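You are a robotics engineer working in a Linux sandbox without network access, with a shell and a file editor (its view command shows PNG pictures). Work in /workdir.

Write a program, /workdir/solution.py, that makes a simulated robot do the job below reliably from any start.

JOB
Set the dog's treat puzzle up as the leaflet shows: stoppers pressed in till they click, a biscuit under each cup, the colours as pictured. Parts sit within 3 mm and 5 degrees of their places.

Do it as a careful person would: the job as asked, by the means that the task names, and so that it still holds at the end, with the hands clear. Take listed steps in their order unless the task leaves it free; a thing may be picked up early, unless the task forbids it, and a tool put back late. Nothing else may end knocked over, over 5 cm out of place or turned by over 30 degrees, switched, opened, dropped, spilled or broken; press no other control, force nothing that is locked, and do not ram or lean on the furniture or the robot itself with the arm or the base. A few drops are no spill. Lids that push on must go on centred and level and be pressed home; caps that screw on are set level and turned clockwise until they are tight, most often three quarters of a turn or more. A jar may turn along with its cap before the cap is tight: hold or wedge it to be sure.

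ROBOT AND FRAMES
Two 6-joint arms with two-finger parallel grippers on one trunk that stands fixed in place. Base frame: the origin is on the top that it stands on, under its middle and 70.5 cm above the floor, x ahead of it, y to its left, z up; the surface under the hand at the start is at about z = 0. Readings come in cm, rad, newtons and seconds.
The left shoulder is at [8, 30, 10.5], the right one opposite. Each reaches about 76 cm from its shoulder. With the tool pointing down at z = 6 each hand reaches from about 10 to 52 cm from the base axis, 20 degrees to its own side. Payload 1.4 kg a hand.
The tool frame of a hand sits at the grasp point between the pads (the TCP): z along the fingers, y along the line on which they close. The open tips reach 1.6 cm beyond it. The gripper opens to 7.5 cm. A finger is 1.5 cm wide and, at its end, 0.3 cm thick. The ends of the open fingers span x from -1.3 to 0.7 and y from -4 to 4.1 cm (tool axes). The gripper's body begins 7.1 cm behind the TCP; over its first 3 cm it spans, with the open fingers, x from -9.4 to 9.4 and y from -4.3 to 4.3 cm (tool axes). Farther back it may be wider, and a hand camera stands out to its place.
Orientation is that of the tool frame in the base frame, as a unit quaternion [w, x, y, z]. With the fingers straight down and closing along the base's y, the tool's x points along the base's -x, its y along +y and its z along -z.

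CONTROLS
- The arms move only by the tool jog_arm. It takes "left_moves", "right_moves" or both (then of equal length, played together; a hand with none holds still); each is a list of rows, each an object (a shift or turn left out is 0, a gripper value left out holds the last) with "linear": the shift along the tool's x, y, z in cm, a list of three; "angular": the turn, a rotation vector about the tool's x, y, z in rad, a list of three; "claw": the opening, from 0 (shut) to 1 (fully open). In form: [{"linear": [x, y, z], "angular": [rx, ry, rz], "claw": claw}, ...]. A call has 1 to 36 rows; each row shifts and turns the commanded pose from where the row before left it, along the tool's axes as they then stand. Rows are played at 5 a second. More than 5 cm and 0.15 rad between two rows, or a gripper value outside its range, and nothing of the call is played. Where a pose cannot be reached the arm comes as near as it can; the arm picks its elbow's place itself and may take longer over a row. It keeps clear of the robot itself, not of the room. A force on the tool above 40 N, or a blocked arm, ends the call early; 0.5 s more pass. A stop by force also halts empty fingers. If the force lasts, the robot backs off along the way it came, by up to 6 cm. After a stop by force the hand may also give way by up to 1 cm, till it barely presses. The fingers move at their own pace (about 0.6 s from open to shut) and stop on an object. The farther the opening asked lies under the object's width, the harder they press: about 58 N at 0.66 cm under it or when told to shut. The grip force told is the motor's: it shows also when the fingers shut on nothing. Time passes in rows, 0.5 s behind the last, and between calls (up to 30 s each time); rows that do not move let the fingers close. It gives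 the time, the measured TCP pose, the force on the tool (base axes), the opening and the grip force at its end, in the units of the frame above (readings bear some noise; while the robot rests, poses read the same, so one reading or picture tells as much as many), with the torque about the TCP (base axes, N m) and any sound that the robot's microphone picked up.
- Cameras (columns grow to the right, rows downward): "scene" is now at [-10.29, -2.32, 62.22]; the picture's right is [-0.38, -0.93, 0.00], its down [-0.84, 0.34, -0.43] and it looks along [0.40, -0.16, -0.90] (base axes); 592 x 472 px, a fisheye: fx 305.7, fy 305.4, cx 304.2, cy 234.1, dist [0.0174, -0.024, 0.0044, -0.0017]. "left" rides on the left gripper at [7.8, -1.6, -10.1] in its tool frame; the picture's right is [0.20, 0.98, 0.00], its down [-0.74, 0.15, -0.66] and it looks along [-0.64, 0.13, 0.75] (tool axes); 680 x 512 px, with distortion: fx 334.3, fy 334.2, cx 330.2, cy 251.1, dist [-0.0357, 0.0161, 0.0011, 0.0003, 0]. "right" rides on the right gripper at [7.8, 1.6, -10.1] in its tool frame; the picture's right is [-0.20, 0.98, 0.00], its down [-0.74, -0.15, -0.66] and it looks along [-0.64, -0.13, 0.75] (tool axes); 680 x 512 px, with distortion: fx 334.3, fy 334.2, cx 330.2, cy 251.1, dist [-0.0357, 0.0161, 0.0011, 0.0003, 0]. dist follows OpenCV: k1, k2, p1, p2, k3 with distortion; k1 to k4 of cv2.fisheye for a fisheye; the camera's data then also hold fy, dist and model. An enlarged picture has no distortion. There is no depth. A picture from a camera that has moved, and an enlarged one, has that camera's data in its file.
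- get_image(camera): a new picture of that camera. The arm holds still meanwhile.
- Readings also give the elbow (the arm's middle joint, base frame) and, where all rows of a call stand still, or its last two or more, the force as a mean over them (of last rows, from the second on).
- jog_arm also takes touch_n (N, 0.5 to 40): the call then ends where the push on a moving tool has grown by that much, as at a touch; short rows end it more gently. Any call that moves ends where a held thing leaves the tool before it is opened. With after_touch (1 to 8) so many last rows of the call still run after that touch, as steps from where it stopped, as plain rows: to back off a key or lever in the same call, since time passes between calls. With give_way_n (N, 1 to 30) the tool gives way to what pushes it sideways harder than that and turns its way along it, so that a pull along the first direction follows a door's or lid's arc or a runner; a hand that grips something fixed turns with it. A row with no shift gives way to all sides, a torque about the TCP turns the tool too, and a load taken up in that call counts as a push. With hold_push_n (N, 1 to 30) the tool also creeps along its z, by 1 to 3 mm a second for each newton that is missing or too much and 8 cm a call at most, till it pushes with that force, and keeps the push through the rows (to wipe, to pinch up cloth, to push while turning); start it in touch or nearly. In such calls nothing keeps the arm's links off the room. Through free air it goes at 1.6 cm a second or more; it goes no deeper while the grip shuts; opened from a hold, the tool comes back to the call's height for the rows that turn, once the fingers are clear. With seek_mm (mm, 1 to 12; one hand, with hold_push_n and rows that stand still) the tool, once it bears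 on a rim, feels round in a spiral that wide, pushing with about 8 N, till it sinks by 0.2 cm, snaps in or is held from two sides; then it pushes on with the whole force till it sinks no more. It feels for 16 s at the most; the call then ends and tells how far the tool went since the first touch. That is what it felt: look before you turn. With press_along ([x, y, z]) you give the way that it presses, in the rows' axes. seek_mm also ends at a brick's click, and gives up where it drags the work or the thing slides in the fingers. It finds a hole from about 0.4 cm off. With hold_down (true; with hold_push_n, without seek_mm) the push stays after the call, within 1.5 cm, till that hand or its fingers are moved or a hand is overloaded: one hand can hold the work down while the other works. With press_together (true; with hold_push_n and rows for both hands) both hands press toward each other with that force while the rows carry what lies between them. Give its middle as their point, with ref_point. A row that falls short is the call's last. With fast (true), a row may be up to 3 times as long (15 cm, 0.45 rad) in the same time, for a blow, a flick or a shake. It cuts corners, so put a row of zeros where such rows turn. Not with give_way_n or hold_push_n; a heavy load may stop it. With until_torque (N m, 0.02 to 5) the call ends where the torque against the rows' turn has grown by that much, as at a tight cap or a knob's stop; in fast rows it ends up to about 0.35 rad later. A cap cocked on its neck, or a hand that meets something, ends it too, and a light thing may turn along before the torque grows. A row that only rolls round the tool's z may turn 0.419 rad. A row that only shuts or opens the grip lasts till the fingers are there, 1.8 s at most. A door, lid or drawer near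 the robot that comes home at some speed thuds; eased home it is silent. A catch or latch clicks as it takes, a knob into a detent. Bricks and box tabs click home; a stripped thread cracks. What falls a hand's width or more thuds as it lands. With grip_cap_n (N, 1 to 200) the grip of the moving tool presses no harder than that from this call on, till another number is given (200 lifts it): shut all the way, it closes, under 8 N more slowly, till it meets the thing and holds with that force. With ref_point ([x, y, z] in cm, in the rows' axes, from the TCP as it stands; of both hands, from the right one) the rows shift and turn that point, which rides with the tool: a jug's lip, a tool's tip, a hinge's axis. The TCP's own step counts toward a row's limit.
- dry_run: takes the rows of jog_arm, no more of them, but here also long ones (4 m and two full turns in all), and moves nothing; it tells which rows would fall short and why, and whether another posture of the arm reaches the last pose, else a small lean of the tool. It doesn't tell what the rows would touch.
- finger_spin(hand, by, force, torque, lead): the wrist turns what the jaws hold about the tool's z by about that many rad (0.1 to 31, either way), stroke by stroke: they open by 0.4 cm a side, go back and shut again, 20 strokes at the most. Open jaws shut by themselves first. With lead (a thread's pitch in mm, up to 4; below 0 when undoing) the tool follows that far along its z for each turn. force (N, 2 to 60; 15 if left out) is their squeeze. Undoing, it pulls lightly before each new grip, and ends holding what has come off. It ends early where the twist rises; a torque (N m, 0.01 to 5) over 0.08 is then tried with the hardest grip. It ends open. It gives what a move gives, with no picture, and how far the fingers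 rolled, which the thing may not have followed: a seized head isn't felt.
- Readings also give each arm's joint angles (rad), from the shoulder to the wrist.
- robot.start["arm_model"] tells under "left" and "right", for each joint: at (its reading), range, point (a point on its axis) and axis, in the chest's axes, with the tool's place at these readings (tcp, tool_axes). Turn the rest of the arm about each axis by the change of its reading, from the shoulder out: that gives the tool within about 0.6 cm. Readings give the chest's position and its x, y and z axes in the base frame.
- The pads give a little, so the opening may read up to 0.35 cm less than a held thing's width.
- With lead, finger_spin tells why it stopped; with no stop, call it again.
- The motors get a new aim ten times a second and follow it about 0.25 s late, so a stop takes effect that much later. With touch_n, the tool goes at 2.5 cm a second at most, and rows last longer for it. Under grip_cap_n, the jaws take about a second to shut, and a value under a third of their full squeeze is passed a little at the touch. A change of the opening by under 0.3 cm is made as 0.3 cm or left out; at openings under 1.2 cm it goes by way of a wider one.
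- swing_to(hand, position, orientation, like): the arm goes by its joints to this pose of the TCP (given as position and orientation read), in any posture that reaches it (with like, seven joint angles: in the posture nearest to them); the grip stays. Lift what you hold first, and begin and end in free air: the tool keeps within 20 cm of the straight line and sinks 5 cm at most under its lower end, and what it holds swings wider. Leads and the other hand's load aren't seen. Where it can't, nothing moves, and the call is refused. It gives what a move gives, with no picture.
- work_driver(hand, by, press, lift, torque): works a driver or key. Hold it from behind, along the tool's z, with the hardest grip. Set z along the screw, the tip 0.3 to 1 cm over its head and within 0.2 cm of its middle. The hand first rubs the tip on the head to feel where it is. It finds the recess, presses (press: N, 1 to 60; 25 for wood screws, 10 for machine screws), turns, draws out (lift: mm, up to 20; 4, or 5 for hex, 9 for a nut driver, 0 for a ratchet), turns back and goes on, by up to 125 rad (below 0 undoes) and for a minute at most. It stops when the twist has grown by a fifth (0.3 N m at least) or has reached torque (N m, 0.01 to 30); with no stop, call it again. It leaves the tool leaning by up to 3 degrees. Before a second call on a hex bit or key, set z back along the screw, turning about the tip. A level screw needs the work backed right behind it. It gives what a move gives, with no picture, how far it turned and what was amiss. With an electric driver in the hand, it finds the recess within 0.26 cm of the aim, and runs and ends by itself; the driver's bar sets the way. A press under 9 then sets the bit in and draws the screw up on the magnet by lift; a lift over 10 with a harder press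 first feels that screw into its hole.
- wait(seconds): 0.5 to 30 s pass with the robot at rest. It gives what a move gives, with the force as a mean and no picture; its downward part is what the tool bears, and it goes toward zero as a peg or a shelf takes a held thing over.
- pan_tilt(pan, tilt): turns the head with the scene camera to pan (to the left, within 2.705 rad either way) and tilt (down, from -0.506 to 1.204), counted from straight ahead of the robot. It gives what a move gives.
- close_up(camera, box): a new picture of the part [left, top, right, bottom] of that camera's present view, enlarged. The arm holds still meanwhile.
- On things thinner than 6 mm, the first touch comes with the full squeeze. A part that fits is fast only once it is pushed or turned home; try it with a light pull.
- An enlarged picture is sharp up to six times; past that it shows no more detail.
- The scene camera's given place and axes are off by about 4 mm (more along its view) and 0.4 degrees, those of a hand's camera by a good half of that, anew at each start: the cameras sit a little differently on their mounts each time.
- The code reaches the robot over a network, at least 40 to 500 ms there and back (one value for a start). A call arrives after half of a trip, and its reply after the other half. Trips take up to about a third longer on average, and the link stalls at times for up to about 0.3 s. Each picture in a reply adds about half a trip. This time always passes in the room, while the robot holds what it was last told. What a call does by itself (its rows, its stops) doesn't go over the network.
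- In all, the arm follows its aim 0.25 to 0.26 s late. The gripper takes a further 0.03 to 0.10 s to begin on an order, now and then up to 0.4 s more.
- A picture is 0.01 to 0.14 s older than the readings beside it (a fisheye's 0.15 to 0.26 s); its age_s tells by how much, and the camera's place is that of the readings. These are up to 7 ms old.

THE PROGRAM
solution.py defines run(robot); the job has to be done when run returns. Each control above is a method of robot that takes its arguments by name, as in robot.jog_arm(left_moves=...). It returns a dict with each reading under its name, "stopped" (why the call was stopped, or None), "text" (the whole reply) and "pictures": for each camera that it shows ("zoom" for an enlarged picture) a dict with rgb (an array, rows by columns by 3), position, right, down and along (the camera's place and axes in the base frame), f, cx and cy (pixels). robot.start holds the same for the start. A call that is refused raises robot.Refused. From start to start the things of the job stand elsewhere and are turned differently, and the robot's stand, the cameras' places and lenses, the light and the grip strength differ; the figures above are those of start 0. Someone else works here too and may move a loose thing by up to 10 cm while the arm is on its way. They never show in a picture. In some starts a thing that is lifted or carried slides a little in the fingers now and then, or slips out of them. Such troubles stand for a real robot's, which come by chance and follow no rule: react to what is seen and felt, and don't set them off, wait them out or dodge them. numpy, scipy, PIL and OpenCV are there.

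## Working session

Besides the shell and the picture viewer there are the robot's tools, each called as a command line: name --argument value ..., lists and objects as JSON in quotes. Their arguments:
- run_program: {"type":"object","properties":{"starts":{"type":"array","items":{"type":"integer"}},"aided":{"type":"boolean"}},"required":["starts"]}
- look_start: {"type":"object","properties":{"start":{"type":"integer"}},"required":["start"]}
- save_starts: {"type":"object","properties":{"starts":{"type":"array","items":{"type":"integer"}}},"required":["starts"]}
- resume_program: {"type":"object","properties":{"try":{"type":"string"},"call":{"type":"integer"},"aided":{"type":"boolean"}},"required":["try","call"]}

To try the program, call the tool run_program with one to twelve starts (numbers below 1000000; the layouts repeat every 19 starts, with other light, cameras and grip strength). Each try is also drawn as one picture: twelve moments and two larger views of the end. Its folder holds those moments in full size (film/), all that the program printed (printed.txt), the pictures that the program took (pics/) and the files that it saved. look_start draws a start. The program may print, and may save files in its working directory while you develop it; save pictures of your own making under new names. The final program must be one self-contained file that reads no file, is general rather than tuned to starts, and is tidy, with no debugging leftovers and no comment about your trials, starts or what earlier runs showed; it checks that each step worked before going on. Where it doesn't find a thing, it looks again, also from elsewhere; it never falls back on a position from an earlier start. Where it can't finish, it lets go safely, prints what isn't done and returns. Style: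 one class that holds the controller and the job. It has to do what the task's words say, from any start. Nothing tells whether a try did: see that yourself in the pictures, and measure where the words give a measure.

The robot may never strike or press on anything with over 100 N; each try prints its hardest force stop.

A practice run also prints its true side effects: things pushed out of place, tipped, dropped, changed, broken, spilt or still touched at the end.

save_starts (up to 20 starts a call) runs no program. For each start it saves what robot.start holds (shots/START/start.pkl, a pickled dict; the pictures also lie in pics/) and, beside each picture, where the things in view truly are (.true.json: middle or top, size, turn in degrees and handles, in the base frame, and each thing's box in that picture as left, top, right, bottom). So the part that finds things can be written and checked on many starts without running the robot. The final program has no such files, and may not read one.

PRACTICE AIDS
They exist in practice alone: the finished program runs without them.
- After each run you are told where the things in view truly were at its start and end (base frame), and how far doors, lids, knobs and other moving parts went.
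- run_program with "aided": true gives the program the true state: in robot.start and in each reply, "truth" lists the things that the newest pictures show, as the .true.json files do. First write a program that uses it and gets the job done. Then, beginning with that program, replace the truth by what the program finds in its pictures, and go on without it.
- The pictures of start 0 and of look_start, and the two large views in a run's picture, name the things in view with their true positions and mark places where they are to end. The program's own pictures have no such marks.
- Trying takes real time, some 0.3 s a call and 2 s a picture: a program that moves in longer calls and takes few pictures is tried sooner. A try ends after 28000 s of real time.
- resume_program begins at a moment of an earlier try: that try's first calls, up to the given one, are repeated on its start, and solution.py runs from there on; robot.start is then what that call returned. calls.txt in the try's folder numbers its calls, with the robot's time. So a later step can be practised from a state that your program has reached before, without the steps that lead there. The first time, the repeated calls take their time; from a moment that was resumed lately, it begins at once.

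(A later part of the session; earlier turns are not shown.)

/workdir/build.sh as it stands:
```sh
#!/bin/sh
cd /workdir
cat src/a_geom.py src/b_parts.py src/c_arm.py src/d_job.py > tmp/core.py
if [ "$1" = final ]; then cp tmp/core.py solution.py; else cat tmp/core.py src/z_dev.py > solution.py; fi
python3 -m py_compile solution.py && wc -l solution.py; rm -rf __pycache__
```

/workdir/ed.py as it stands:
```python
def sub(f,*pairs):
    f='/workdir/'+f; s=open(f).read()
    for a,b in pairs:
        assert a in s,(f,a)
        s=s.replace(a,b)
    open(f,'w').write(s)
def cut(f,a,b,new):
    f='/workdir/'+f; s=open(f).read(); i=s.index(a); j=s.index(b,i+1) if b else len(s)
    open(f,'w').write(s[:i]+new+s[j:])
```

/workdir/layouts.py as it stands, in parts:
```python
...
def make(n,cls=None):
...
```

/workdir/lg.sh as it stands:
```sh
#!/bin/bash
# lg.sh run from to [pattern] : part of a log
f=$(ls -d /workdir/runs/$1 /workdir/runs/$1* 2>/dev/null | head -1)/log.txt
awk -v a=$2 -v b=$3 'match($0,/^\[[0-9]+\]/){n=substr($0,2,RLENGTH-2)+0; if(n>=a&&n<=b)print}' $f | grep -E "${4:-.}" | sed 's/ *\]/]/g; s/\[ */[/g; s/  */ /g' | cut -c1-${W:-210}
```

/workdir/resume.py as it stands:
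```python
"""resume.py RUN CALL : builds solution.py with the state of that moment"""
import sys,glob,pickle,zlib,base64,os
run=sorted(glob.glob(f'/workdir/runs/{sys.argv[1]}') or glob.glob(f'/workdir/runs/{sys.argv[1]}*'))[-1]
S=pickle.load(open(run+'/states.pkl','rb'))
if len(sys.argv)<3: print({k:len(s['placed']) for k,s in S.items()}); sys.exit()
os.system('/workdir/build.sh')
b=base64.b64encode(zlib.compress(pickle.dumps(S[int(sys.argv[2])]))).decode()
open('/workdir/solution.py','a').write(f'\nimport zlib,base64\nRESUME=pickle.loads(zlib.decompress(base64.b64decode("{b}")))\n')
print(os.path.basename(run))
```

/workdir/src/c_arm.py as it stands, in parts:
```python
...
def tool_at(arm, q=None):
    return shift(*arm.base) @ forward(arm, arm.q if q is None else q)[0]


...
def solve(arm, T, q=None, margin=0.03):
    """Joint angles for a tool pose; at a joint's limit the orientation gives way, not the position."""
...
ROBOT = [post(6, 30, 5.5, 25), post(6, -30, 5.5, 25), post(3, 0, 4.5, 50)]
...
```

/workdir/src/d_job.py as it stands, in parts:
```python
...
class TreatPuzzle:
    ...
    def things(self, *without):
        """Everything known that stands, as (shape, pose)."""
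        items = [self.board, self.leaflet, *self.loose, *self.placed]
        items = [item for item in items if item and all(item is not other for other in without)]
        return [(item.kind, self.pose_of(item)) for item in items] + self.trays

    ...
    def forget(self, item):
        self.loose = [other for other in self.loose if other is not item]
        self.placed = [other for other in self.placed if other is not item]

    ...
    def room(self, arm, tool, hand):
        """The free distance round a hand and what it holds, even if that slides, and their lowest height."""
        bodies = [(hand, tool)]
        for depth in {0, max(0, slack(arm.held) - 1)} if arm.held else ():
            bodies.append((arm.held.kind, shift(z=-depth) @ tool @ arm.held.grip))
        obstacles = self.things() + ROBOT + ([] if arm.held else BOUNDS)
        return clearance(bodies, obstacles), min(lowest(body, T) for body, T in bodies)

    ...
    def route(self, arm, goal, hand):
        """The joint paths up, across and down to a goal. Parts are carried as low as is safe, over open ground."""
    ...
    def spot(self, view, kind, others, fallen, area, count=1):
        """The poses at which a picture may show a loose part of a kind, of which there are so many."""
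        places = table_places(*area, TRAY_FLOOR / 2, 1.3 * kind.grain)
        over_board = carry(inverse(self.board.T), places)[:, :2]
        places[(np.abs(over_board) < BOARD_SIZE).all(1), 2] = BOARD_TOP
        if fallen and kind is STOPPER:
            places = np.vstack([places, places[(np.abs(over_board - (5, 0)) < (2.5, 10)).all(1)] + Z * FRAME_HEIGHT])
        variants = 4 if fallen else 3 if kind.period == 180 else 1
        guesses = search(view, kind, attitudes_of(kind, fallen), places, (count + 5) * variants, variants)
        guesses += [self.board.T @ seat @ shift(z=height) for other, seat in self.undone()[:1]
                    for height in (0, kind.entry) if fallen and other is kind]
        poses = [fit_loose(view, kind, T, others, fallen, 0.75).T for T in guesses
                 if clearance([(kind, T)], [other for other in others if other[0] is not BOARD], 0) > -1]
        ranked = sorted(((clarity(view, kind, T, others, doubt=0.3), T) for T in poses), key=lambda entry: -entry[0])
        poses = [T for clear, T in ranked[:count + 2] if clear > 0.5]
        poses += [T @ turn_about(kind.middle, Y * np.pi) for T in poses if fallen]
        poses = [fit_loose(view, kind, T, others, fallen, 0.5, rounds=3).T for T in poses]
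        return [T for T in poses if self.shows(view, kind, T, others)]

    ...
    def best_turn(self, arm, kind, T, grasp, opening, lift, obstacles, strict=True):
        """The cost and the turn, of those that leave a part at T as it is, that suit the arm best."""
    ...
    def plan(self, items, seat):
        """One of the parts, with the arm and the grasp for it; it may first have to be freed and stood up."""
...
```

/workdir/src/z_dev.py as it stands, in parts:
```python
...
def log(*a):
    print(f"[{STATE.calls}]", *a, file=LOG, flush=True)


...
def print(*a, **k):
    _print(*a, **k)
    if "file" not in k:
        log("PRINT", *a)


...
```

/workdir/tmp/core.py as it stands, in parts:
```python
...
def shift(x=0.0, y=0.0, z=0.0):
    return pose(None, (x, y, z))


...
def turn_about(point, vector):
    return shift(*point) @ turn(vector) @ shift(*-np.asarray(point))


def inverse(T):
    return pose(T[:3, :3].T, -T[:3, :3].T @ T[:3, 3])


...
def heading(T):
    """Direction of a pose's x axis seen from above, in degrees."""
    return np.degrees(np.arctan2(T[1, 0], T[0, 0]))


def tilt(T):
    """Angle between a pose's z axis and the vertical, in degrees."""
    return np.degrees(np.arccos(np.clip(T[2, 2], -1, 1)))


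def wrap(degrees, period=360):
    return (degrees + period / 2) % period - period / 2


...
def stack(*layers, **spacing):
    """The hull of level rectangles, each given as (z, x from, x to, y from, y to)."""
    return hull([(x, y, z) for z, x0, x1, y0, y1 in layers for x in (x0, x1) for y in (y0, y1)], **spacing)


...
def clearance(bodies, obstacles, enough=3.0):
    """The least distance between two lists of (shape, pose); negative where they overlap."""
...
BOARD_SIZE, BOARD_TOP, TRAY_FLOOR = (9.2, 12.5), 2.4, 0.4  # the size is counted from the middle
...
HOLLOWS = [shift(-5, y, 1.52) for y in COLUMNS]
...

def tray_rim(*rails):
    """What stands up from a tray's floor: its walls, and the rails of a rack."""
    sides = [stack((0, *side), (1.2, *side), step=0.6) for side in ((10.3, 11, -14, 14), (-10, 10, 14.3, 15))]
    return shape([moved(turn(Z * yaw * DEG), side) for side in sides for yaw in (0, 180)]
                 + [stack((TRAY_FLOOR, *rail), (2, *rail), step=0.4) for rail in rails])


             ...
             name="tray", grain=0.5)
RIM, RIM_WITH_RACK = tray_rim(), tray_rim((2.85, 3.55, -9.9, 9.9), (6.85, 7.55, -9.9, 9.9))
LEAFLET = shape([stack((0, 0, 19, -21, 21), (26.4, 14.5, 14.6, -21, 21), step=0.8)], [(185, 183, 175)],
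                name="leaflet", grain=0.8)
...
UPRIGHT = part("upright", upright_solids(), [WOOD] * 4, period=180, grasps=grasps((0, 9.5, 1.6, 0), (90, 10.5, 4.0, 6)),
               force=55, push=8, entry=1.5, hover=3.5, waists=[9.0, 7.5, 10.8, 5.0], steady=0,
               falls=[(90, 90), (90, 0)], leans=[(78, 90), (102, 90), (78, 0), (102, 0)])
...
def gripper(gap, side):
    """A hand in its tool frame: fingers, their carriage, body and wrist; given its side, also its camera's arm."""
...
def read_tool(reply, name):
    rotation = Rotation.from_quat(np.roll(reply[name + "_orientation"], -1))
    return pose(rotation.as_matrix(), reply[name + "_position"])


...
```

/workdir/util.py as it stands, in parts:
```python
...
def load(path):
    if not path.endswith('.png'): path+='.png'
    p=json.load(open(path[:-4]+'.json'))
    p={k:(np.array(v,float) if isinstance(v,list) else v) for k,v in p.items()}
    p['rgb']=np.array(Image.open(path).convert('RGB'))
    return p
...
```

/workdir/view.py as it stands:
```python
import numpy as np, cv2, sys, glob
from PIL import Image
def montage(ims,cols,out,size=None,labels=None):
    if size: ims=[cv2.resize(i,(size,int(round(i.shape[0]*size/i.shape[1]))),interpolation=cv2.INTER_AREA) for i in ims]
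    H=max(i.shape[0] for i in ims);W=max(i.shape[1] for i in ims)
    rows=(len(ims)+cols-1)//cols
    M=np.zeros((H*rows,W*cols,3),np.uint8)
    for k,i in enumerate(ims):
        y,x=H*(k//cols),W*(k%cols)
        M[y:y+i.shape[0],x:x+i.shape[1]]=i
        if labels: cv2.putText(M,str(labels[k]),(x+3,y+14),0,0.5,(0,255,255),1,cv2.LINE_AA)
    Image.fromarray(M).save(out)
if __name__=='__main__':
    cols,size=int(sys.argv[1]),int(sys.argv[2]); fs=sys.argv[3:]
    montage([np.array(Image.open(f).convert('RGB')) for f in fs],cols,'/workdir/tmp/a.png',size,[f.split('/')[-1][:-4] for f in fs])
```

```bash
cd /workdir && python3 - <<'EOF'
from ed import *
sub('src/d_job.py',('''        poses += [T @ turn_about(kind.middle, Y * np.pi) for T in poses if fallen]
''','''        poses += [T @ turn_about(kind.middle, Y * np.pi) for T in poses if fallen]
        poses += [T @ turn_about(kind.middle, Z * np.pi / 2) for T in poses if fallen and kind is UPRIGHT]
'''))
sub('src/b_parts.py',('''RIM, RIM_WITH_RACK = tray_rim(), tray_rim((2.85, 3.55, -9.9, 9.9), (6.85, 7.55, -9.9, 9.9))
''','''RIM = tray_rim()
RIM_WITH_RACK = tray_rim((2.85, 3.55, -9.9, 9.9), (6.85, 7.55, -9.9, 9.9), (3.55, 6.85, -9.9, -8.45),
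                         (3.55, 6.85, -6.55, -0.95), (3.55, 6.85, 0.95, 6.55), (3.55, 6.85, 8.45, 9.9))
'''),('''its walls, and the rails of a rack."""''','''its walls, and the blocks of a rack."""'''),
('def tray_rim(*rails):','def tray_rim(*blocks):'),('''[stack((TRAY_FLOOR, *rail), (2, *rail), step=0.4) for rail in rails]''','''[stack((TRAY_FLOOR, *block), (2, *block), step=0.4) for block in blocks]'''))
EOF
python3 resume.py 050_start1 67 && echo "STOP_AT=3" >> solution.py; awk 'length>120' tmp/core.py
```

```text
2044 solution.py
050_start1
```

resume_program --try "050_start1" --call 67

```text
start 1: the program ran to its end; ended at 882 s after 155 calls; force stops 0; side effects: none; picture: runs/067_start1/film.png
truly, at the start (base frame, cm): puzzle board middle [28.3, -8.1, 1.2], turned -94.0 degrees; puzzle upright middle [36.3, -34.8, 7.6], turned -88.0 degrees; puzzle upright middle [36.4, -42.4, 7.6], turned -89.0 degrees; puzzle upright middle [36.6, -49.9, 7.6], turned -89.0 degrees; treat bottle middle [26.3, -36.3, 4.7], turned -89.0 degrees; dog biscuit middle [26.2, 35.1, 1.3], turned -91.0 degrees; hiding cup middle [37.5, 26.0, 3.3], turned -91.0 degrees; dog biscuit middle [26.1, 28.9, 1.3], turned -91.0 degrees; hiding cup middle [37.4, 17.7, 3.3], turned -91.0 degrees; dog biscuit middle [26.0, 22.7, 1.3], turned -91.0 degrees; hiding cup middle [37.7, 34.3, 3.3], turned -91.0 degrees; bottle stopper middle [24.2, 15.1, 1.4], turned -91.0 degrees; bottle stopper middle [31.4, 12.5, 1.4], turned -91.0 degrees; treat tray middle [31.5, 23.5, 0.6], turned -91.0 degrees; treat puzzle leaflet middle [54.0, 18.0, 13.3], turned -90.0 degrees; upright tray middle [31.2, -42.5, 1.0], turned -89.0 degrees
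truly, at the end (base frame, cm): puzzle board middle [28.3, -8.1, 1.2], turned -94.0 degrees; puzzle upright middle [33.8, -0.2, 8.0], turned -94.0 degrees; puzzle upright middle [33.3, -8.4, 8.0], turned 86.0 degrees; puzzle upright middle [32.7, -16.8, 8.0], turned -94.0 degrees; treat bottle middle [26.3, -36.3, 4.7], turned -89.0 degrees; treat bottle middle [26.5, -48.8, 4.7], turned -89.0 degrees; dog biscuit middle [26.2, 35.1, 1.3], turned -91.0 degrees; hiding cup middle [37.5, 26.0, 3.3], turned -91.0 degrees; dog biscuit middle [26.1, 28.9, 1.3], turned -91.0 degrees; hiding cup middle [37.4, 17.7, 3.3], turned -91.0 degrees; dog biscuit middle [26.0, 22.7, 1.3], turned -91.0 degrees; hiding cup middle [37.7, 34.3, 3.3], turned -91.0 degrees; bottle stopper middle [24.2, 15.1, 1.4], turned -91.0 degrees; bottle stopper middle [31.4, 12.5, 1.4], turned -91.0 degrees; upright tray middle [31.2, -42.5, 1.0], turned -89.0 degrees; treat puzzle leaflet middle [54.0, 18.0, 13.3], turned -90.0 degrees
truly, parts that move: coffee mill crank turns from 0 (shut) to 360 (open) degrees: 0 at the start, 0 to 0 on the way, 0 at the end; coffee mill drawer slides from 0 (shut) to 75 (open) mm: 0 at the start, 0 to 0 on the way, 0 at the end
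Setback: the fingers missed the upright
Setback: the fingers missed the upright
ld()
    ~~~~~~~~~~^^
  File "solution.py", line 1760, in build
    self.advance()
    ~~~~~~~~~~~~^^
  File "solution.py", line 1894, in advance
    raise KeyError("stop here")
KeyError: 'stop here'

calls 222 real 1363 s, cpu 885 s
```

```bash
cd /workdir && W=150 ./lg.sh 067_start1 67 237 "SURVEY|ADOPT up|UNSURE|PRINT|PLAN|seen up|stopped|cap_n': 55|SET" | head -50; python3 - <<'EOF'
import pickle
f,d,p=pickle.load(open('runs/067_start1/fits.pkl','rb'))
print(p[:20])
EOF
```

```text
[81] seen upright in 79 clear 0.90 col 0.91 [37.46 -49.88 7.57] yaw 1 tilt 0
[84] ADOPT upright cost -0.95 [23.03 -31.93 2.06] tilt 90
[84] seen upright in 79 clear 0.91 col 0.91 [23.03 -31.93 2.06] yaw -42 tilt 90
[84] seen upright in 81 clear 0.54 col 0.71 [23.03 -31.93 2.06] yaw -42 tilt 90
[84] SURVEY 139s {} [(True, array([31.56, 24.39]), -1), (False, array([31.66, -42.41]), 0)]
[84] PLAN DETOUR upright [27.8 -26.68 2.07] right yaw -132 lean 25 0.8s
[87] seen upright in 87 clear 0.96 col 0.94 [23.14 -31.73 2.17] yaw -42 tilt 90
[95] jog right 3 {'grip_cap_n': 55} t 322.6 P [20.92, -33.74, 5.08] F [0.5, 0.0, 0.4] gap 0.0 45.3
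[95] PRINT Setback: the fingers missed the upright
[108] seen upright in 106 clear 0.90 col 0.92 [37.44 -49.89 7.6] yaw 1 tilt 0
[111] ADOPT upright cost -1.23 [22.95 -31.44 1.96] tilt 90
[111] seen upright in 106 clear 0.42 col 0.90 [22.95 -31.44 1.96] yaw 138 tilt 90
[111] seen upright in 108 clear 0.88 col 0.70 [22.95 -31.44 1.96] yaw 138 tilt 90
[111] seen upright in 111 clear 0.93 col 0.87 [22.95 -31.44 1.96] yaw 138 tilt 90
[111] SURVEY 156s {} [(True, array([31.56, 24.39]), -1), (False, array([31.66, -42.41]), 0)]
[111] PLAN DETOUR upright [27.68 -26.15 1.92] right yaw -131 lean 30 0.7s
[114] seen upright in 114 clear 0.96 col 0.92 [22.83 -31.72 1.96] yaw -41 tilt 89
[114] PLAN DETOUR upright [27.52 -26.39 1.87] right yaw -131 lean 24 0.6s
[116] seen upright in 116 clear 0.96 col 0.93 [23.26 -31.74 2.21] yaw -42 tilt 90
[124] jog right 3 {'grip_cap_n': 55} t 475.4 P [20.8, -33.62, 5.11] F [0.2, 0.3, 0.1] gap 0.0 39.2
[124] PRINT Setback: the fingers missed the upright
[137] seen upright in 135 clear 0.90 col 0.92 [37.45 -49.87 7.59] yaw 1 tilt 0
[140] ADOPT upright cost -0.85 [23.39 -31.99 2.06] tilt 90
[140] seen upright in 135 clear 0.92 col 0.90 [23.39 -31.99 2.06] yaw -39 tilt 90
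[140] seen upright in 137 clear 0.53 col 0.70 [23.39 -31.99 2.06] yaw -39 tilt 90
[140] seen upright in 140 clear 0.52 col 0.89 [23.39 -31.99 2.06] yaw -39 tilt 90
[140] SURVEY 166s {} [(True, array([31.56, 24.39]), -1), (False, array([31.66, -42.41]), 0)]
[140] PLAN DETOUR upright [27.83 -26.45 2.05] right yaw -129 lean 25 0.7s
[143] seen upright in 143 clear 0.96 col 0.93 [23.58 -31.8 2.22] yaw -39 tilt 90
[150] jog right 3 {'grip_cap_n': 55} t 591.1 P [21.65, -33.53, 3.54] F [-0.1, 0.2, 0.2] gap 3.94 58.9
[152] SET DOWN upright
[162] SET DOWN at [14. -5. 0.] rest tilt 0
[162] PLAN upright [14. -5. 0.] right yaw 32 lean 22 0.1s
[165] seen upright in 165 clear 0.81 col 0.95 [13.51 -5.04 7.59] yaw -150 tilt 175
[165] PLAN DETOUR upright [13. -5.31 14.66] left yaw -150 lean 50 5.2s
[170] seen upright in 170 clear 0.91 col 0.91 [13.72 -4.82 7.08] yaw 31 tilt 0
[170] PLAN upright [13.7 -4.8 -0.02] right yaw 31 lean 15 0.1s
[175] seen upright in 175 clear 0.87 col 0.96 [14.16 -4.74 7.09] yaw 31 tilt 0
[180] jog right 3 {'grip_cap_n': 55} t 794.4 P [14.33, -7.41, 9.93] F [-0.3, 0.7, 1.3] gap 1.51 59.2
[186] OFFSET 0.05 3.58 [-0.02 0.05 3.58 0.12 -0.03 0.49]
[188] OFFSET 0.13 2.55 [-0.13 -0.01 2.55 -0.02 0.3 0.22]
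[189] OFFSET 0.06 1.95 [-0.01 0.06 1.95 0.19 0.19 -0.09]
[190] OFFSET 0.13 0.04 [0.01 0.13 0.04 0.18 0.08 0.02]
[193] PLAN upright [37.42 -49.85 0.49] right yaw 1 lean 22 0.2s
[195] seen upright in 195 clear 0.77 col 0.84 [37.73 -49.43 7.68] yaw 2 tilt 1
[200] jog right 3 {'grip_cap_n': 55} t 840.7 P [36.59, -48.59, 10.16] F [0.2, 0.3, 0.9] gap 1.51 59.1
[206] OFFSET 0.24 3.54 [-0.03 0.24 3.54 -0.1 0.37 -0.03]
[208] OFFSET 0.17 2.51 [-0.17 -0.04 2.51 -0.16 0.39 -0.11]
[209] OFFSET 0.10 1.97 [0.1 0. 1.97 0.43 -0.39 -0.08]
[210] OFFSET 0.08 1.94 [0.05 -0.06 1.94 0.19 -0.25 -0.01]
[73, 75, 77, 79, 81, 84, 87, 91, 100, 102, 104, 106, 108, 111, 114, 116, 120, 129, 131, 133]
```

```bash
cd /workdir && W=170 ./lg.sh 067_start1 86 95 "jog|fit"; W=170 ./lg.sh 067_start1 143 150 "jog|fit"; python3 show.py 067_start1 2 600 87 91
```

```text
[86] jog right 12 {'grip_cap_n': 200} t 284.1 P [20.47, -34.82, 8.5] F [-0.7, 0.3, -0.3] gap 6.0 0.1
[88] jog right 1 {} t 315.2 P [19.67, -34.8, 7.74] F [0.3, -0.1, 0.1] gap 6.0 0.1
[89] jog right 1 {} t 316.1 P [19.93, -34.64, 7.79] F [-0.9, -1.0, 0.0] gap 6.0 0.0
[90] jog right 2 {'touch_n': 12} t 317.8 P [20.83, -33.98, 5.57] F [0.1, 0.9, -0.5] gap 6.0 0.0
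[91] fit upright clear 0.95 score 0.61 sight 0.70 col 0.84 at [27.99 -26.58 2.15] yaw -42.2 tilt 89.9 d [0.09 -0.11 0.02 -0.11 -0.38 -0.1]
[92] jog right 2 {'touch_n': 10} t 319.2 P [20.91, -33.88, 5.23] F [-0.4, -0.5, 1.1] gap 6.0 0.3 right hand out of reach, approached as far as the arm can: row 1 (row 1: 
[93] jog right 2 {'touch_n': 10} t 320.1 P [20.9, -33.88, 5.24] F [-0.6, -1.1, 2.3] gap 6.0 0.0 right hand out of reach, approached as far as the arm can: row 1 (row 1: t
[94] jog right 2 {'touch_n': 10} t 320.9 P [20.9, -33.88, 5.23] F [-0.8, -0.9, 1.8] gap 6.0 0.0 right hand out of reach, approached as far as the arm can: row 1 (row 1: t
[95] jog right 3 {'grip_cap_n': 55} t 322.6 P [20.92, -33.74, 5.08] F [0.5, 0.0, 0.4] gap 0.0 45.3
[144] jog right 1 {} t 584.3 P [20.54, -35.12, 7.81] F [-0.1, 1.0, 1.0] gap 6.0 0.1
[145] jog right 2 {'touch_n': 12} t 586.1 P [21.09, -34.26, 5.41] F [-0.3, -0.2, -0.6] gap 6.0 0.0
[146] fit upright clear 0.96 score 0.62 sight 0.69 col 0.83 at [28. -26.34 2.16] yaw -38.6 tilt 90.1 d [-0.01 -0.08 -0.06 -0.08 -0.33 -0.01]
[147] jog right 2 {'touch_n': 10} t 588.0 P [21.58, -33.74, 3.69] F [-0.7, -0.5, -0.6] gap 6.0 0.1
[148] jog right 1 {'touch_n': 10} t 588.8 P [21.66, -33.49, 3.56] F [0.6, 0.0, 0.0] gap 6.0 0.0
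[149] jog right 1 {'touch_n': 10} t 589.7 P [21.65, -33.52, 3.54] F [-0.2, -0.3, 0.2] gap 6.0 0.1
[150] jog right 3 {'grip_cap_n': 55} t 591.1 P [21.65, -33.53, 3.54] F [-0.1, 0.2, 0.2] gap 3.94 58.9
```

View /workdir/tmp/a.png

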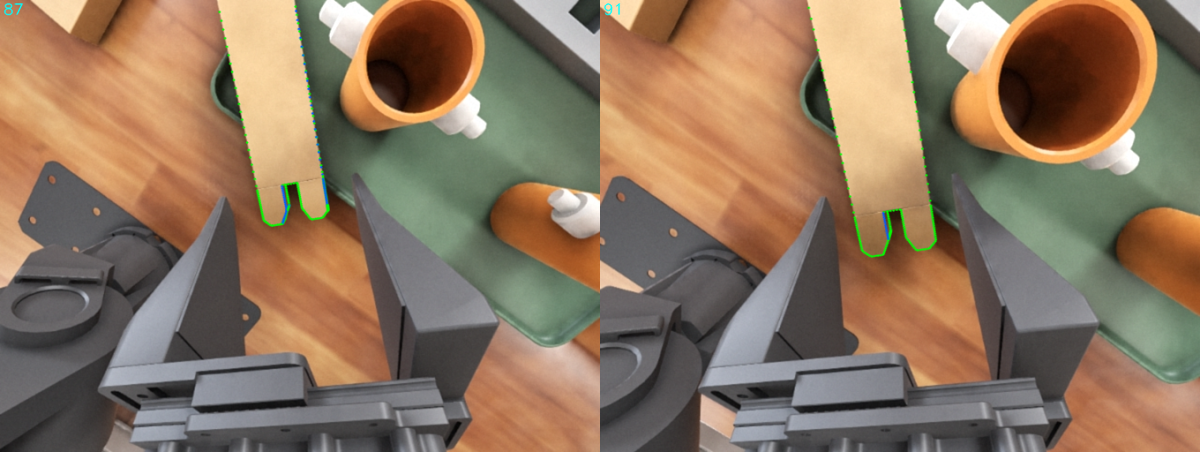

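```bash
cd /workdir && grep -h "out of reach" runs/0[4-6]*/log.txt | sed 's/.*approached as far as the arm can: //' | sed 's/[0-9.]\+/N/g' | cut -c1-200 | sort | uniq -c | sort -rn | head; grep -c "out of reach" runs/0[4-6]*/log.txt | grep -v ":0"; python3 - <<'EOF'
import pickle,sys,glob,numpy as np
sys.path.insert(0,'tmp')
import core as c
for run in sorted(glob.glob('runs/0[4-6]*')):
    try: R=pickle.load(open(run+'/replies.pkl','rb'))
    except Exception: continue
    lines=[int(l[1:l.index(']')]) for l in open(run+'/log.txt') if 'out of reach' in l]
    for n,name,kw,r in R:
        if n in lines and n-1 not in lines or (run.endswith('067_start1') and n==149):
            h='left' if 'left_moves' in kw else 'right'; T=c.read_tool(r,h)
            print(run[5:],n,h,T[:3,3].round(1),'yaw %.0f lean %.0f'%(c.wrap(c.heading(T)+180),180-c.tilt(T)),'clear %.1f'%c.clearance([(c.gripper(r[h+'_finger_gap'],1 if h=='left' else -1),T)],c.ROBOT,8), np.round(r[h+'_joint angles'],2))
EOF
```

```text
     18 row N (row N: the arm would meet the robot's body; short by N cm and N rad)
     14 row N (row N: joint N at its end (N is at the shoulder); short by N cm and N rad)
     12 row N (row N: the arm would meet the other arm; short by N cm and N rad)
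      4 row N (row N: the arm can't take that pose from this posture; short by N cm and N rad)
runs/042_start9/log.txt:1
runs/043_start17/log.txt:12
runs/046_start13/log.txt:1
runs/046_start17/log.txt:12
runs/046_start8/log.txt:1
runs/047_start7/log.txt:1
runs/050_start1/log.txt:13
runs/050_start12/log.txt:1
runs/067_start1/log.txt:6
042_start9 308 left [ 24.3 -16.   18.4] yaw -76 lean 26 clear 8.0 [ 1.18  0.88  0.    0.31  1.5   1.52 -0.13]
043_start17 368 right [15.5 20.  21.3] yaw 54 lean 34 clear 3.5 [1.39 0.72 0.   0.53 1.3  1.7  0.38]
043_start17 379 right [15.4 19.9 21.1] yaw 54 lean 34 clear 3.4 [1.39 0.7  0.   0.58 1.27 1.7  0.38]
043_start17 390 right [15.6 20.  21.4] yaw 54 lean 35 clear 3.6 [1.39 0.72 0.   0.53 1.3  1.7  0.38]
043_start17 401 right [15.7 20.  21.8] yaw 53 lean 35 clear 3.6 [1.39 0.73 0.   0.51 1.31 1.7  0.38]
046_start13 351 left [ 24.2 -15.9  20.5] yaw -81 lean 30 clear 8.0 [ 1.18  0.81  0.    0.37  1.45  1.47 -0.21]
046_start17 215 left [ 6.4 72.2 31.3] yaw 89 lean 38 clear 8.0 [-1.56  0.5   0.    0.45  1.53  1.58  0.  ]
046_start17 318 right [41.6 -6.7 20. ] yaw 84 lean 21 clear 8.0 [ 0.58  0.53  0.    0.84  1.48  1.37 -0.85]
046_start17 327 right [ 43.1 -54.2  31.8] yaw 5 lean 42 clear 8.0 [-0.59  0.5   0.    0.46  1.47  1.41 -0.52]
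046_start17 330 right [ 30.4 -65.4  31.9] yaw -59 lean 40 clear 8.0 [-0.98  0.49  0.    0.44  1.5   1.56  0.04]
046_start17 333 right [38.  -6.2 26.2] yaw 30 lean 27 clear 8.0 [0.62 0.41 0.   0.77 1.49 1.54 0.08]
046_start17 337 right [ 25.9 -67.5  32. ] yaw -60 lean 40 clear 8.0 [-1.08  0.48  0.    0.46  1.51  1.58 -0.02]
046_start17 343 right [  5.5 -73.2  32. ] yaw -92 lean 41 clear 8.0 [-1.58  0.54  0.    0.36  1.54  1.57  0.02]
046_start17 387 right [ 46.2 -32.1  32. ] yaw -8 lean 38 clear 8.0 [-0.07  0.37  0.    0.62  1.48  1.56  0.05]
046_start8 219 left [ 29.1 -14.   22.3] yaw -66 lean 33 clear 8.0 [ 1.08  0.83  0.    0.26  1.48  1.52 -0.07]
047_start7 470 left [49.   7.8 32.4] yaw -50 lean 49 clear 8.0 [ 0.42  0.63  0.    0.29  1.39  1.33 -0.3 ]
050_start1 91 right [ 20.8 -34.    5.3] yaw -135 lean 27 clear 2.2 [-1.03 -0.32  0.    2.55  1.13  1.14  1.25]
050_start1 118 right [ 20.8 -34.    5.4] yaw -135 lean 28 clear 2.3 [-1.04 -0.32  0.    2.55  1.13  1.13  1.25]
050_start1 145 right [ 20.8 -33.8   5.3] yaw -135 lean 27 clear 2.1 [-1.02 -0.33  0.    2.56  1.13  1.14  1.26]
050_start1 171 right [ 20.6 -34.    5.1] yaw -135 lean 27 clear 2.2 [-1.04 -0.32  0.    2.55  1.13  1.16  1.25]
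050_start1 374 left [ 34.2 -10.5  26.8] yaw -60 lean 40 clear 8.0 [ 0.96  0.73  0.    0.29  1.43  1.56 -0.06]
050_start12 537 left [46.2 49.9 31.3] yaw 53 lean 41 clear 8.0 [-0.47  0.55  0.    0.39  1.48  1.63  0.34]
067_start1 92 right [ 20.9 -33.9   5.2] yaw -135 lean 27 clear 2.3 [-1.02 -0.32  0.    2.55  1.12  1.15  1.27]
067_start1 121 right [ 20.9 -34.1   5.2] yaw -135 lean 27 clear 2.4 [-1.02 -0.32  0.    2.55  1.12  1.15  1.26]
067_start1 149 right [ 21.6 -33.5   3.5] yaw -132 lean 28 clear 3.1 [-0.96 -0.23  0.    2.57  1.02  1.14  1.26]
```

```bash
cd /workdir && grep -n "def clearance" -A22 src/a_geom.py; grep -n "def can_take" -A10 src/d_job.py; cat tmp/p1.py | head -40
```

```text
215:def clearance(bodies, obstacles, enough=3.0):
216-    """The least distance between two lists of (shape, pose); negative where they overlap."""
217-    least = enough
218-    for a, place_a in bodies:
219-        for b, place_b in obstacles:
220-            a_in_b = inverse(place_b) @ place_a
221-            for inner, outer, T in (a, b, a_in_b), (b, a, inverse(a_in_b)):
222-                points = carry(T, inner.points)
223-                points = points[np.linalg.norm(points - outer.middle, axis=1) < outer.radius + least]
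224-                if len(points) == 0:
225-                    break
226-                least = min(least, *(-depth_in(solid, points).max() for solid in outer.solids))
227-    return least
228-
229-
230-def hidden_by(solid, points, eye, margin):
231-    """Which points have the solid, grown by the margin, between them and the eye."""
232-    start = points @ solid.planes[:, :3].T + solid.planes[:, 3] - margin
233-    rate = (eye - points) @ solid.planes[:, :3].T
234-    at = -start / np.where(np.abs(rate) < 1e-9, 1e-9, rate)
235-    enter = np.where(rate <= -1e-9, at, 0).max(axis=1, initial=0)
236-    leave = np.where(rate > -1e-9, at, 1).min(axis=1, initial=1)
237-    return enter < leave
470:    def can_take(self, arm, task, T, grasp):
471-        tool = T @ grasp.T
472-        shut, wide = (gripper(grasp.width + opening, arm.side) for opening in (0.4, grasp.opening))
473-        back = self.standoff(task.kind, T, tool)
474-        return (self.strain(arm, tool, 1, 0.08) < 12 and distance(tool_at(arm, solve(arm, back)), back) < 0.3
475-                and clearance([(shut, tool), (wide, tool)], [(task.kind, T)]) > 0.05
476-                and clearance([(wide, tool), (wide, back)], task.others + ROBOT) > task.margin
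477-                and hidden_by_others(carry(T, task.kind.points), (back @ arm.mount)[:3, 3], task.others).mean() < 0.6)
478-
479-    def landings(self, arm, task, grasp, release):
480-        """The places, handiest first, at which an arm can let go of a part in this way."""
import sys,time; sys.path.insert(0,'/workdir')
from layouts import *
for n in map(int,sys.argv[1:]):
    j=make(n)
    steps=[(C.UPRIGHT,s) for s in C.MORTISES]+[(C.BOTTLE,s) for s in C.CRADLES]+[(C.STOPPER,s@C.MOUTH) for s in C.CRADLES]+[(C.BISCUIT,s) for s in C.HOLLOWS[::-1]]+list(zip(C.CUPS,C.WELLS))[::-1]
    o=[]
    for kind,seat in steps:
        items=[i for i in j.loose if i.kind is kind]
        if not items: o.append('-'); j.placed.append(NS(kind=kind,seat=seat)); continue
        it=min(items,key=lambda i:C.distance(i.T,j.board.T@seat))
        try:
            arm,g=j.plan(it,seat)
            T=it.T@g.T
            hand=C.gripper(g.width+.8,arm.side)
            c,tw=j.best_turn(arm,kind,j.board.T@seat,g,0.8,kind.hover,j.things(it,j.board))
            P=j.board.T@seat@tw@g.T
            r1=C.clearance([(C.gripper(g.width+2,arm.side),T)],j.things(it)+C.ROBOT); r2=C.clearance([(hand,P)],j.things(it,j.board)+C.ROBOT)
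            q=C.solve(arm,P); m=np.minimum(q-arm.limits[0],arm.limits[1]-q); q1=C.solve(arm,T); m1=np.minimum(q1-arm.limits[0],arm.limits[1]-q1)
            o.append('%s%s l%.0f y%.0f/%.0f r%.1f/%.1f m%.2f/%.2f'%(kind.name[:2],arm.name[0].upper(),180-C.tilt(T),C.wrap(C.heading(T)+180),C.wrap(C.heading(P)+180),r1,r2,m1.min(),m.min()))
        except RuntimeError as e: o.append(kind.name[:2]+' FAIL')
        j.forget(it); j.placed.append(NS(kind=kind,seat=seat))
    print(n,'\n   '.join(' | '.join(x) for x in (o[:5],o[5:10],o[10:])),flush=True)
```

```bash
cd /workdir && python3 - <<'EOF'
from ed import *
sub('src/d_job.py',('''                and clearance([(wide, tool), (wide, back)], task.others + ROBOT) > task.margin
''','''                and clearance([(wide, tool), (wide, back)], task.others + ROBOT) > task.margin
                and clearance([(gripper(grasp.width + grasp.opening, None), tool)], ROBOT) > 2.8 + task.margin
'''))
EOF
./build.sh; cat layouts.py; cat > tmp/p2.py <<'EOF'
import sys,time; sys.path.insert(0,'/workdir')
from layouts import *
sk=C.skirt; last={}
def skirt(arm,a,b,bend):
    p=sk(arm,a,b,bend); last[id(p)]=(bend,p); return p
C.skirt=skirt
for n in map(int,sys.argv[1:]):
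    j=make(n); j.sure=True; j.missing=lambda:{}
    steps=[(C.UPRIGHT,s) for s in C.MORTISES]+[(C.BOTTLE,s) for s in C.CRADLES]+[(C.STOPPER,s@C.MOUTH) for s in C.CRADLES]+[(C.BISCUIT,s) for s in C.HOLLOWS[::-1]]+list(zip(C.CUPS,C.WELLS))[::-1]
    o=[]
    for kind,seat in steps:
        items=[i for i in j.loose if i.kind is kind]
        if not items: o.append('-'); j.placed.append(NS(kind=kind,seat=seat)); continue
        it,arm,g=j.plan(items,seat)
        j.forget(it)
        if not g.direct: o.append(kind.name[:2]+' DETOUR')
        else:
            T=it.T@g.T; it.grip=C.inverse(g.T); arm.held=it; arm.gap=g.width; arm.q=C.solve(arm,C.shift(z=3)@T)
            c,tw=j.best_turn(arm,kind,j.board.T@seat,g,0.8,kind.hover,j.things(j.board),False)
            goal=C.solve(arm,C.shift(z=kind.hover)@j.board.T@seat@tw@g.T); hand=C.gripper(g.width,arm.side)
            up,ac,dn=j.route(arm,goal,hand); A=np.array(ac)
            rooms=np.array([j.room(arm,C.tool_at(arm,q),hand) for q in ac])
            tl=max(C.tilt(C.tool_at(arm,q)@it.grip) for q in ac)
            rb=min(C.clearance([(C.gripper(g.width,None),C.tool_at(arm,q))],C.ROBOT,9) for q in ac+[C.solve(arm,T)])
            o.append('%s%s b%s z%.0f r%.1f t%.0f j%.2f%s'%(kind.name[:2],arm.name[0].upper(),str(last.get(id(ac),(0,))[0])[-1],C.tool_at(arm,ac[0])[2,3],rooms[:,0].min(),tl,np.abs(np.diff(A,axis=0)).max(),' ROBOT%.1f'%rb if rb<4 else ''))
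            arm.held=None
        j.placed.append(NS(kind=kind,seat=seat))
    print(n,' | '.join(o),flush=True)
EOF
(python3 tmp/p2.py 0 1 2 3 4 5 6 7 8 > tmp/o1.txt 2>&1 & python3 tmp/p2.py 9 10 11 12 13 14 15 16 17 18 > tmp/o2.txt 2>&1; wait); cat tmp/o1.txt tmp/o2.txt | head -8
```

```text
2045 solution.py
"""True layouts of the 19 starts, and a job object set up with them."""
import sys,glob,json,pickle; sys.path.insert(0,'/workdir')
from refit import *
from types import SimpleNamespace as NS
def truth(n):
    out=[]
    for f in glob.glob(f'/workdir/shots/{n}/pics/*.true.json'):
        for t in json.load(open(f))['things']:
            if not any(t['name']==o['name'] and t['centre']==o['centre'] for o in out): out.append(t)
    return out
def frame(t): return C.level((*t['centre'][:2],0),t['yaw']+90)
def make(n,cls=None):
    S=pickle.load(open(f'/workdir/shots/{n}/start.pkl','rb'))
    job=(cls or C.TreatPuzzle)(NS(start=S)); T=truth(n); by=lambda s:[t for t in T if t['name']==s]
    job.board=NS(kind=C.BOARD,T=frame(by('puzzle board')[0]))
    lf=by('treat puzzle leaflet'); job.leaflet=NS(kind=C.LEAFLET,T=frame(lf[0])@C.shift(-9.5,0,0)) if lf else None
    ut=by('upright tray'); tt=by('treat tray')
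    if ut: U=frame(ut[0])
    else: U=frame(max(by('puzzle upright'),key=lambda t:t['centre'][1]))@C.shift(-5.2,-7.5,0)
    L=[]
    for y in 7.5,0,-7.5: L.append((C.UPRIGHT,U@C.shift(5.2,y,0.5)))
    for y in 6.2,-6.2: L.append((C.BOTTLE,U@C.shift(-4.8,y,7.06)))
    for s,k in ('dog biscuit',[C.BISCUIT]*3),('hiding cup',[C.CUPS[0],C.CUPS[1],C.CUPS[2]]),('bottle stopper',[C.STOPPER]*2):
        for t,kk in zip(by(s),k): L.append((kk,C.level((*t['centre'][:2],0.4))))
    job.loose=[NS(kind=k,T=T,fallen=False,views=[]) for k,T in L]
    job.trays=[(C.RIM_WITH_RACK,U)]+([(C.RIM,frame(tt[0]))] if tt else [])
    return job
if __name__=='__main__':
    for n in range(19):
        T=truth(n); j=make(n)
        print(n,len(j.loose),j.board.T[:2,3],round(C.heading(j.board.T)),[(t['name'][:7],t['centre'][:2],t['yaw']+90) for t in T if 'tray' in t['name'] or 'leaf' in t['name']])
0 upR b8 z21 r3.0 t2 j0.10 | upR b8 z21 r3.0 t0 j0.07 | upR b8 z21 r3.0 t0 j0.07 | boR b8 z27 r3.0 t25 j0.12 | boR b0 z27 r2.9 t16 j0.09 | stL b0 z18 r2.2 t2 j0.09 | stL b0 z12 r2.3 t4 j0.09 | biL b8 z9 r1.5 t0 j0.17 ROBOT3.7 | biL b8 z9 r2.2 t0 j0.09 ROBOT2.3 | biL b8 z12 r3.0 t0 j0.06 | blL b8 z15 r1.5 t1 j0.29 | yeL b4 z12 r3.0 t0 j0.10 | reL b8 z9 r1.8 t0 j0.08
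1 upR b8 z21 r3.0 t4 j0.10 | upR b8 z21 r3.0 t0 j0.08 | upR b8 z21 r2.9 t0 j0.08 | boR b8 z27 r3.0 t26 j0.10 | boR b8 z27 r3.0 t21 j0.07 | stR b0 z18 r2.0 t3 j0.09 | stR b8 z12 r1.5 t6 j0.17 | biL b8 z9 r1.5 t0 j0.15 | biL b8 z6 r1.2 t0 j0.08 ROBOT4.0 | biL b0 z12 r2.2 t7 j0.09 | blL b8 z15 r3.0 t0 j0.22 | yeL b8 z12 r2.3 t0 j0.09 | reL b8 z9 r1.8 t0 j0.06
2 upR b8 z21 r3.0 t0 j0.08 | upR b8 z21 r3.0 t0 j0.08 | upR b8 z21 r3.0 t1 j0.10 | boR b8 z27 r2.0 t24 j0.08 | boR b8 z27 r1.9 t23 j0.06 | stR b0 z18 r1.8 t4 j0.09 | stR b0 z21 r2.3 t9 j0.09 | biR b8 z9 r2.3 t0 j0.13 ROBOT2.3 | biL b8 z9 r1.9 t0 j0.14 ROBOT3.6 | biL b8 z6 r1.8 t0 j0.11 | blL b8 z15 r3.0 t3 j0.31 | yeL b8 z12 r2.1 t0 j0.14 | reL b8 z9 r1.8 t0 j0.09
3 upR b8 z21 r3.0 t4 j0.10 | upR b8 z21 r3.0 t0 j0.07 | upR b8 z21 r3.0 t0 j0.07 | boR b8 z27 r3.0 t28 j0.11 | boR b8 z27 r2.4 t23 j0.08 | stR b8 z15 r1.6 t0 j0.16 | stR b0 z21 r2.3 t15 j0.09 | biL b8 z9 r2.1 t0 j0.16 ROBOT3.4 | biL b8 z6 r1.6 t0 j0.08 ROBOT2.2 | biL b8 z9 r1.8 t0 j0.07 | blL b8 z15 r3.0 t1 j0.31 | yeL b8 z12 r2.4 t0 j0.10 | reL b8 z9 r1.8 t0 j0.08
4 upR b8 z21 r3.0 t6 j0.10 | upR b8 z21 r3.0 t1 j0.07 | upR b8 z21 r3.0 t0 j0.08 | boR b8 z28 r3.0 t36 j0.14 | boR b8 z27 r1.9 t25 j0.09 | stR b8 z15 r1.6 t48 j0.57 | stL b0 z9 r2.0 t4 j0.09 ROBOT1.7 | biL b8 z9 r1.8 t0 j0.12 ROBOT3.2 | biL b8 z21 r1.6 t0 j0.10 | biL b0 z12 r2.4 t9 j0.09 | blL b8 z15 r3.0 t0 j0.15 | yeL b8 z12 r3.0 t0 j0.09 | reL b8 z9 r1.8 t0 j0.07
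5 upR b8 z21 r3.0 t3 j0.09 | upR b8 z21 r3.0 t0 j0.07 | upR b8 z21 r3.0 t0 j0.07 | boR b8 z27 r3.0 t27 j0.11 | boR b8 z27 r2.0 t22 j0.08 | stR b8 z15 r1.6 t3 j0.27 | stR b0 z21 r2.5 t13 j0.09 | biL b8 z9 r2.9 t0 j0.21 ROBOT3.1 | biL b8 z6 r1.7 t0 j0.09 ROBOT2.8 | biL b0 z12 r2.5 t6 j0.09 | blL b8 z15 r3.0 t3 j0.39 | yeL b8 z12 r3.0 t0 j0.10 | reL b8 z9 r1.9 t0 j0.07
6 upR b8 z21 r3.0 t3 j0.09 | upR b8 z21 r3.0 t0 j0.07 | upR b8 z21 r3.0 t0 j0.08 | boR b8 z27 r3.0 t28 j0.09 | boR b8 z27 r2.1 t23 j0.07 | stR b8 z18 r1.8 t6 j0.25 | stR b0 z21 r2.5 t16 j0.09 | biL b8 z12 r2.1 t4 j0.32 | biL b8 z9 r2.1 t0 j0.09 ROBOT1.9 | biL b8 z9 r1.8 t0 j0.07 | blL b8 z15 r2.9 t1 j0.34 | yeL b8 z12 r2.4 t0 j0.11 | reL b8 z9 r1.8 t0 j0.07
7 upR b8 z21 r3.0 t2 j0.08 | upR b8 z21 r3.0 t0 j0.08 | upR b8 z21 r3.0 t0 j0.09 | boR b8 z27 r3.0 t25 j0.09 | boR b8 z27 r2.0 t22 j0.07 | stR b8 z18 r1.9 t1 j0.16 | stR b0 z21 r2.3 t11 j0.09 | biR b8 z6 r1.6 t0 j0.15 ROBOT2.2 | biL b8 z9 r2.1 t0 j0.14 | biL b0 z12 r2.7 t8 j0.09 | blL b8 z15 r3.0 t1 j0.45 | yeL b8 z12 r2.7 t0 j0.13 | reL b8 z9 r1.8 t0 j0.09
```

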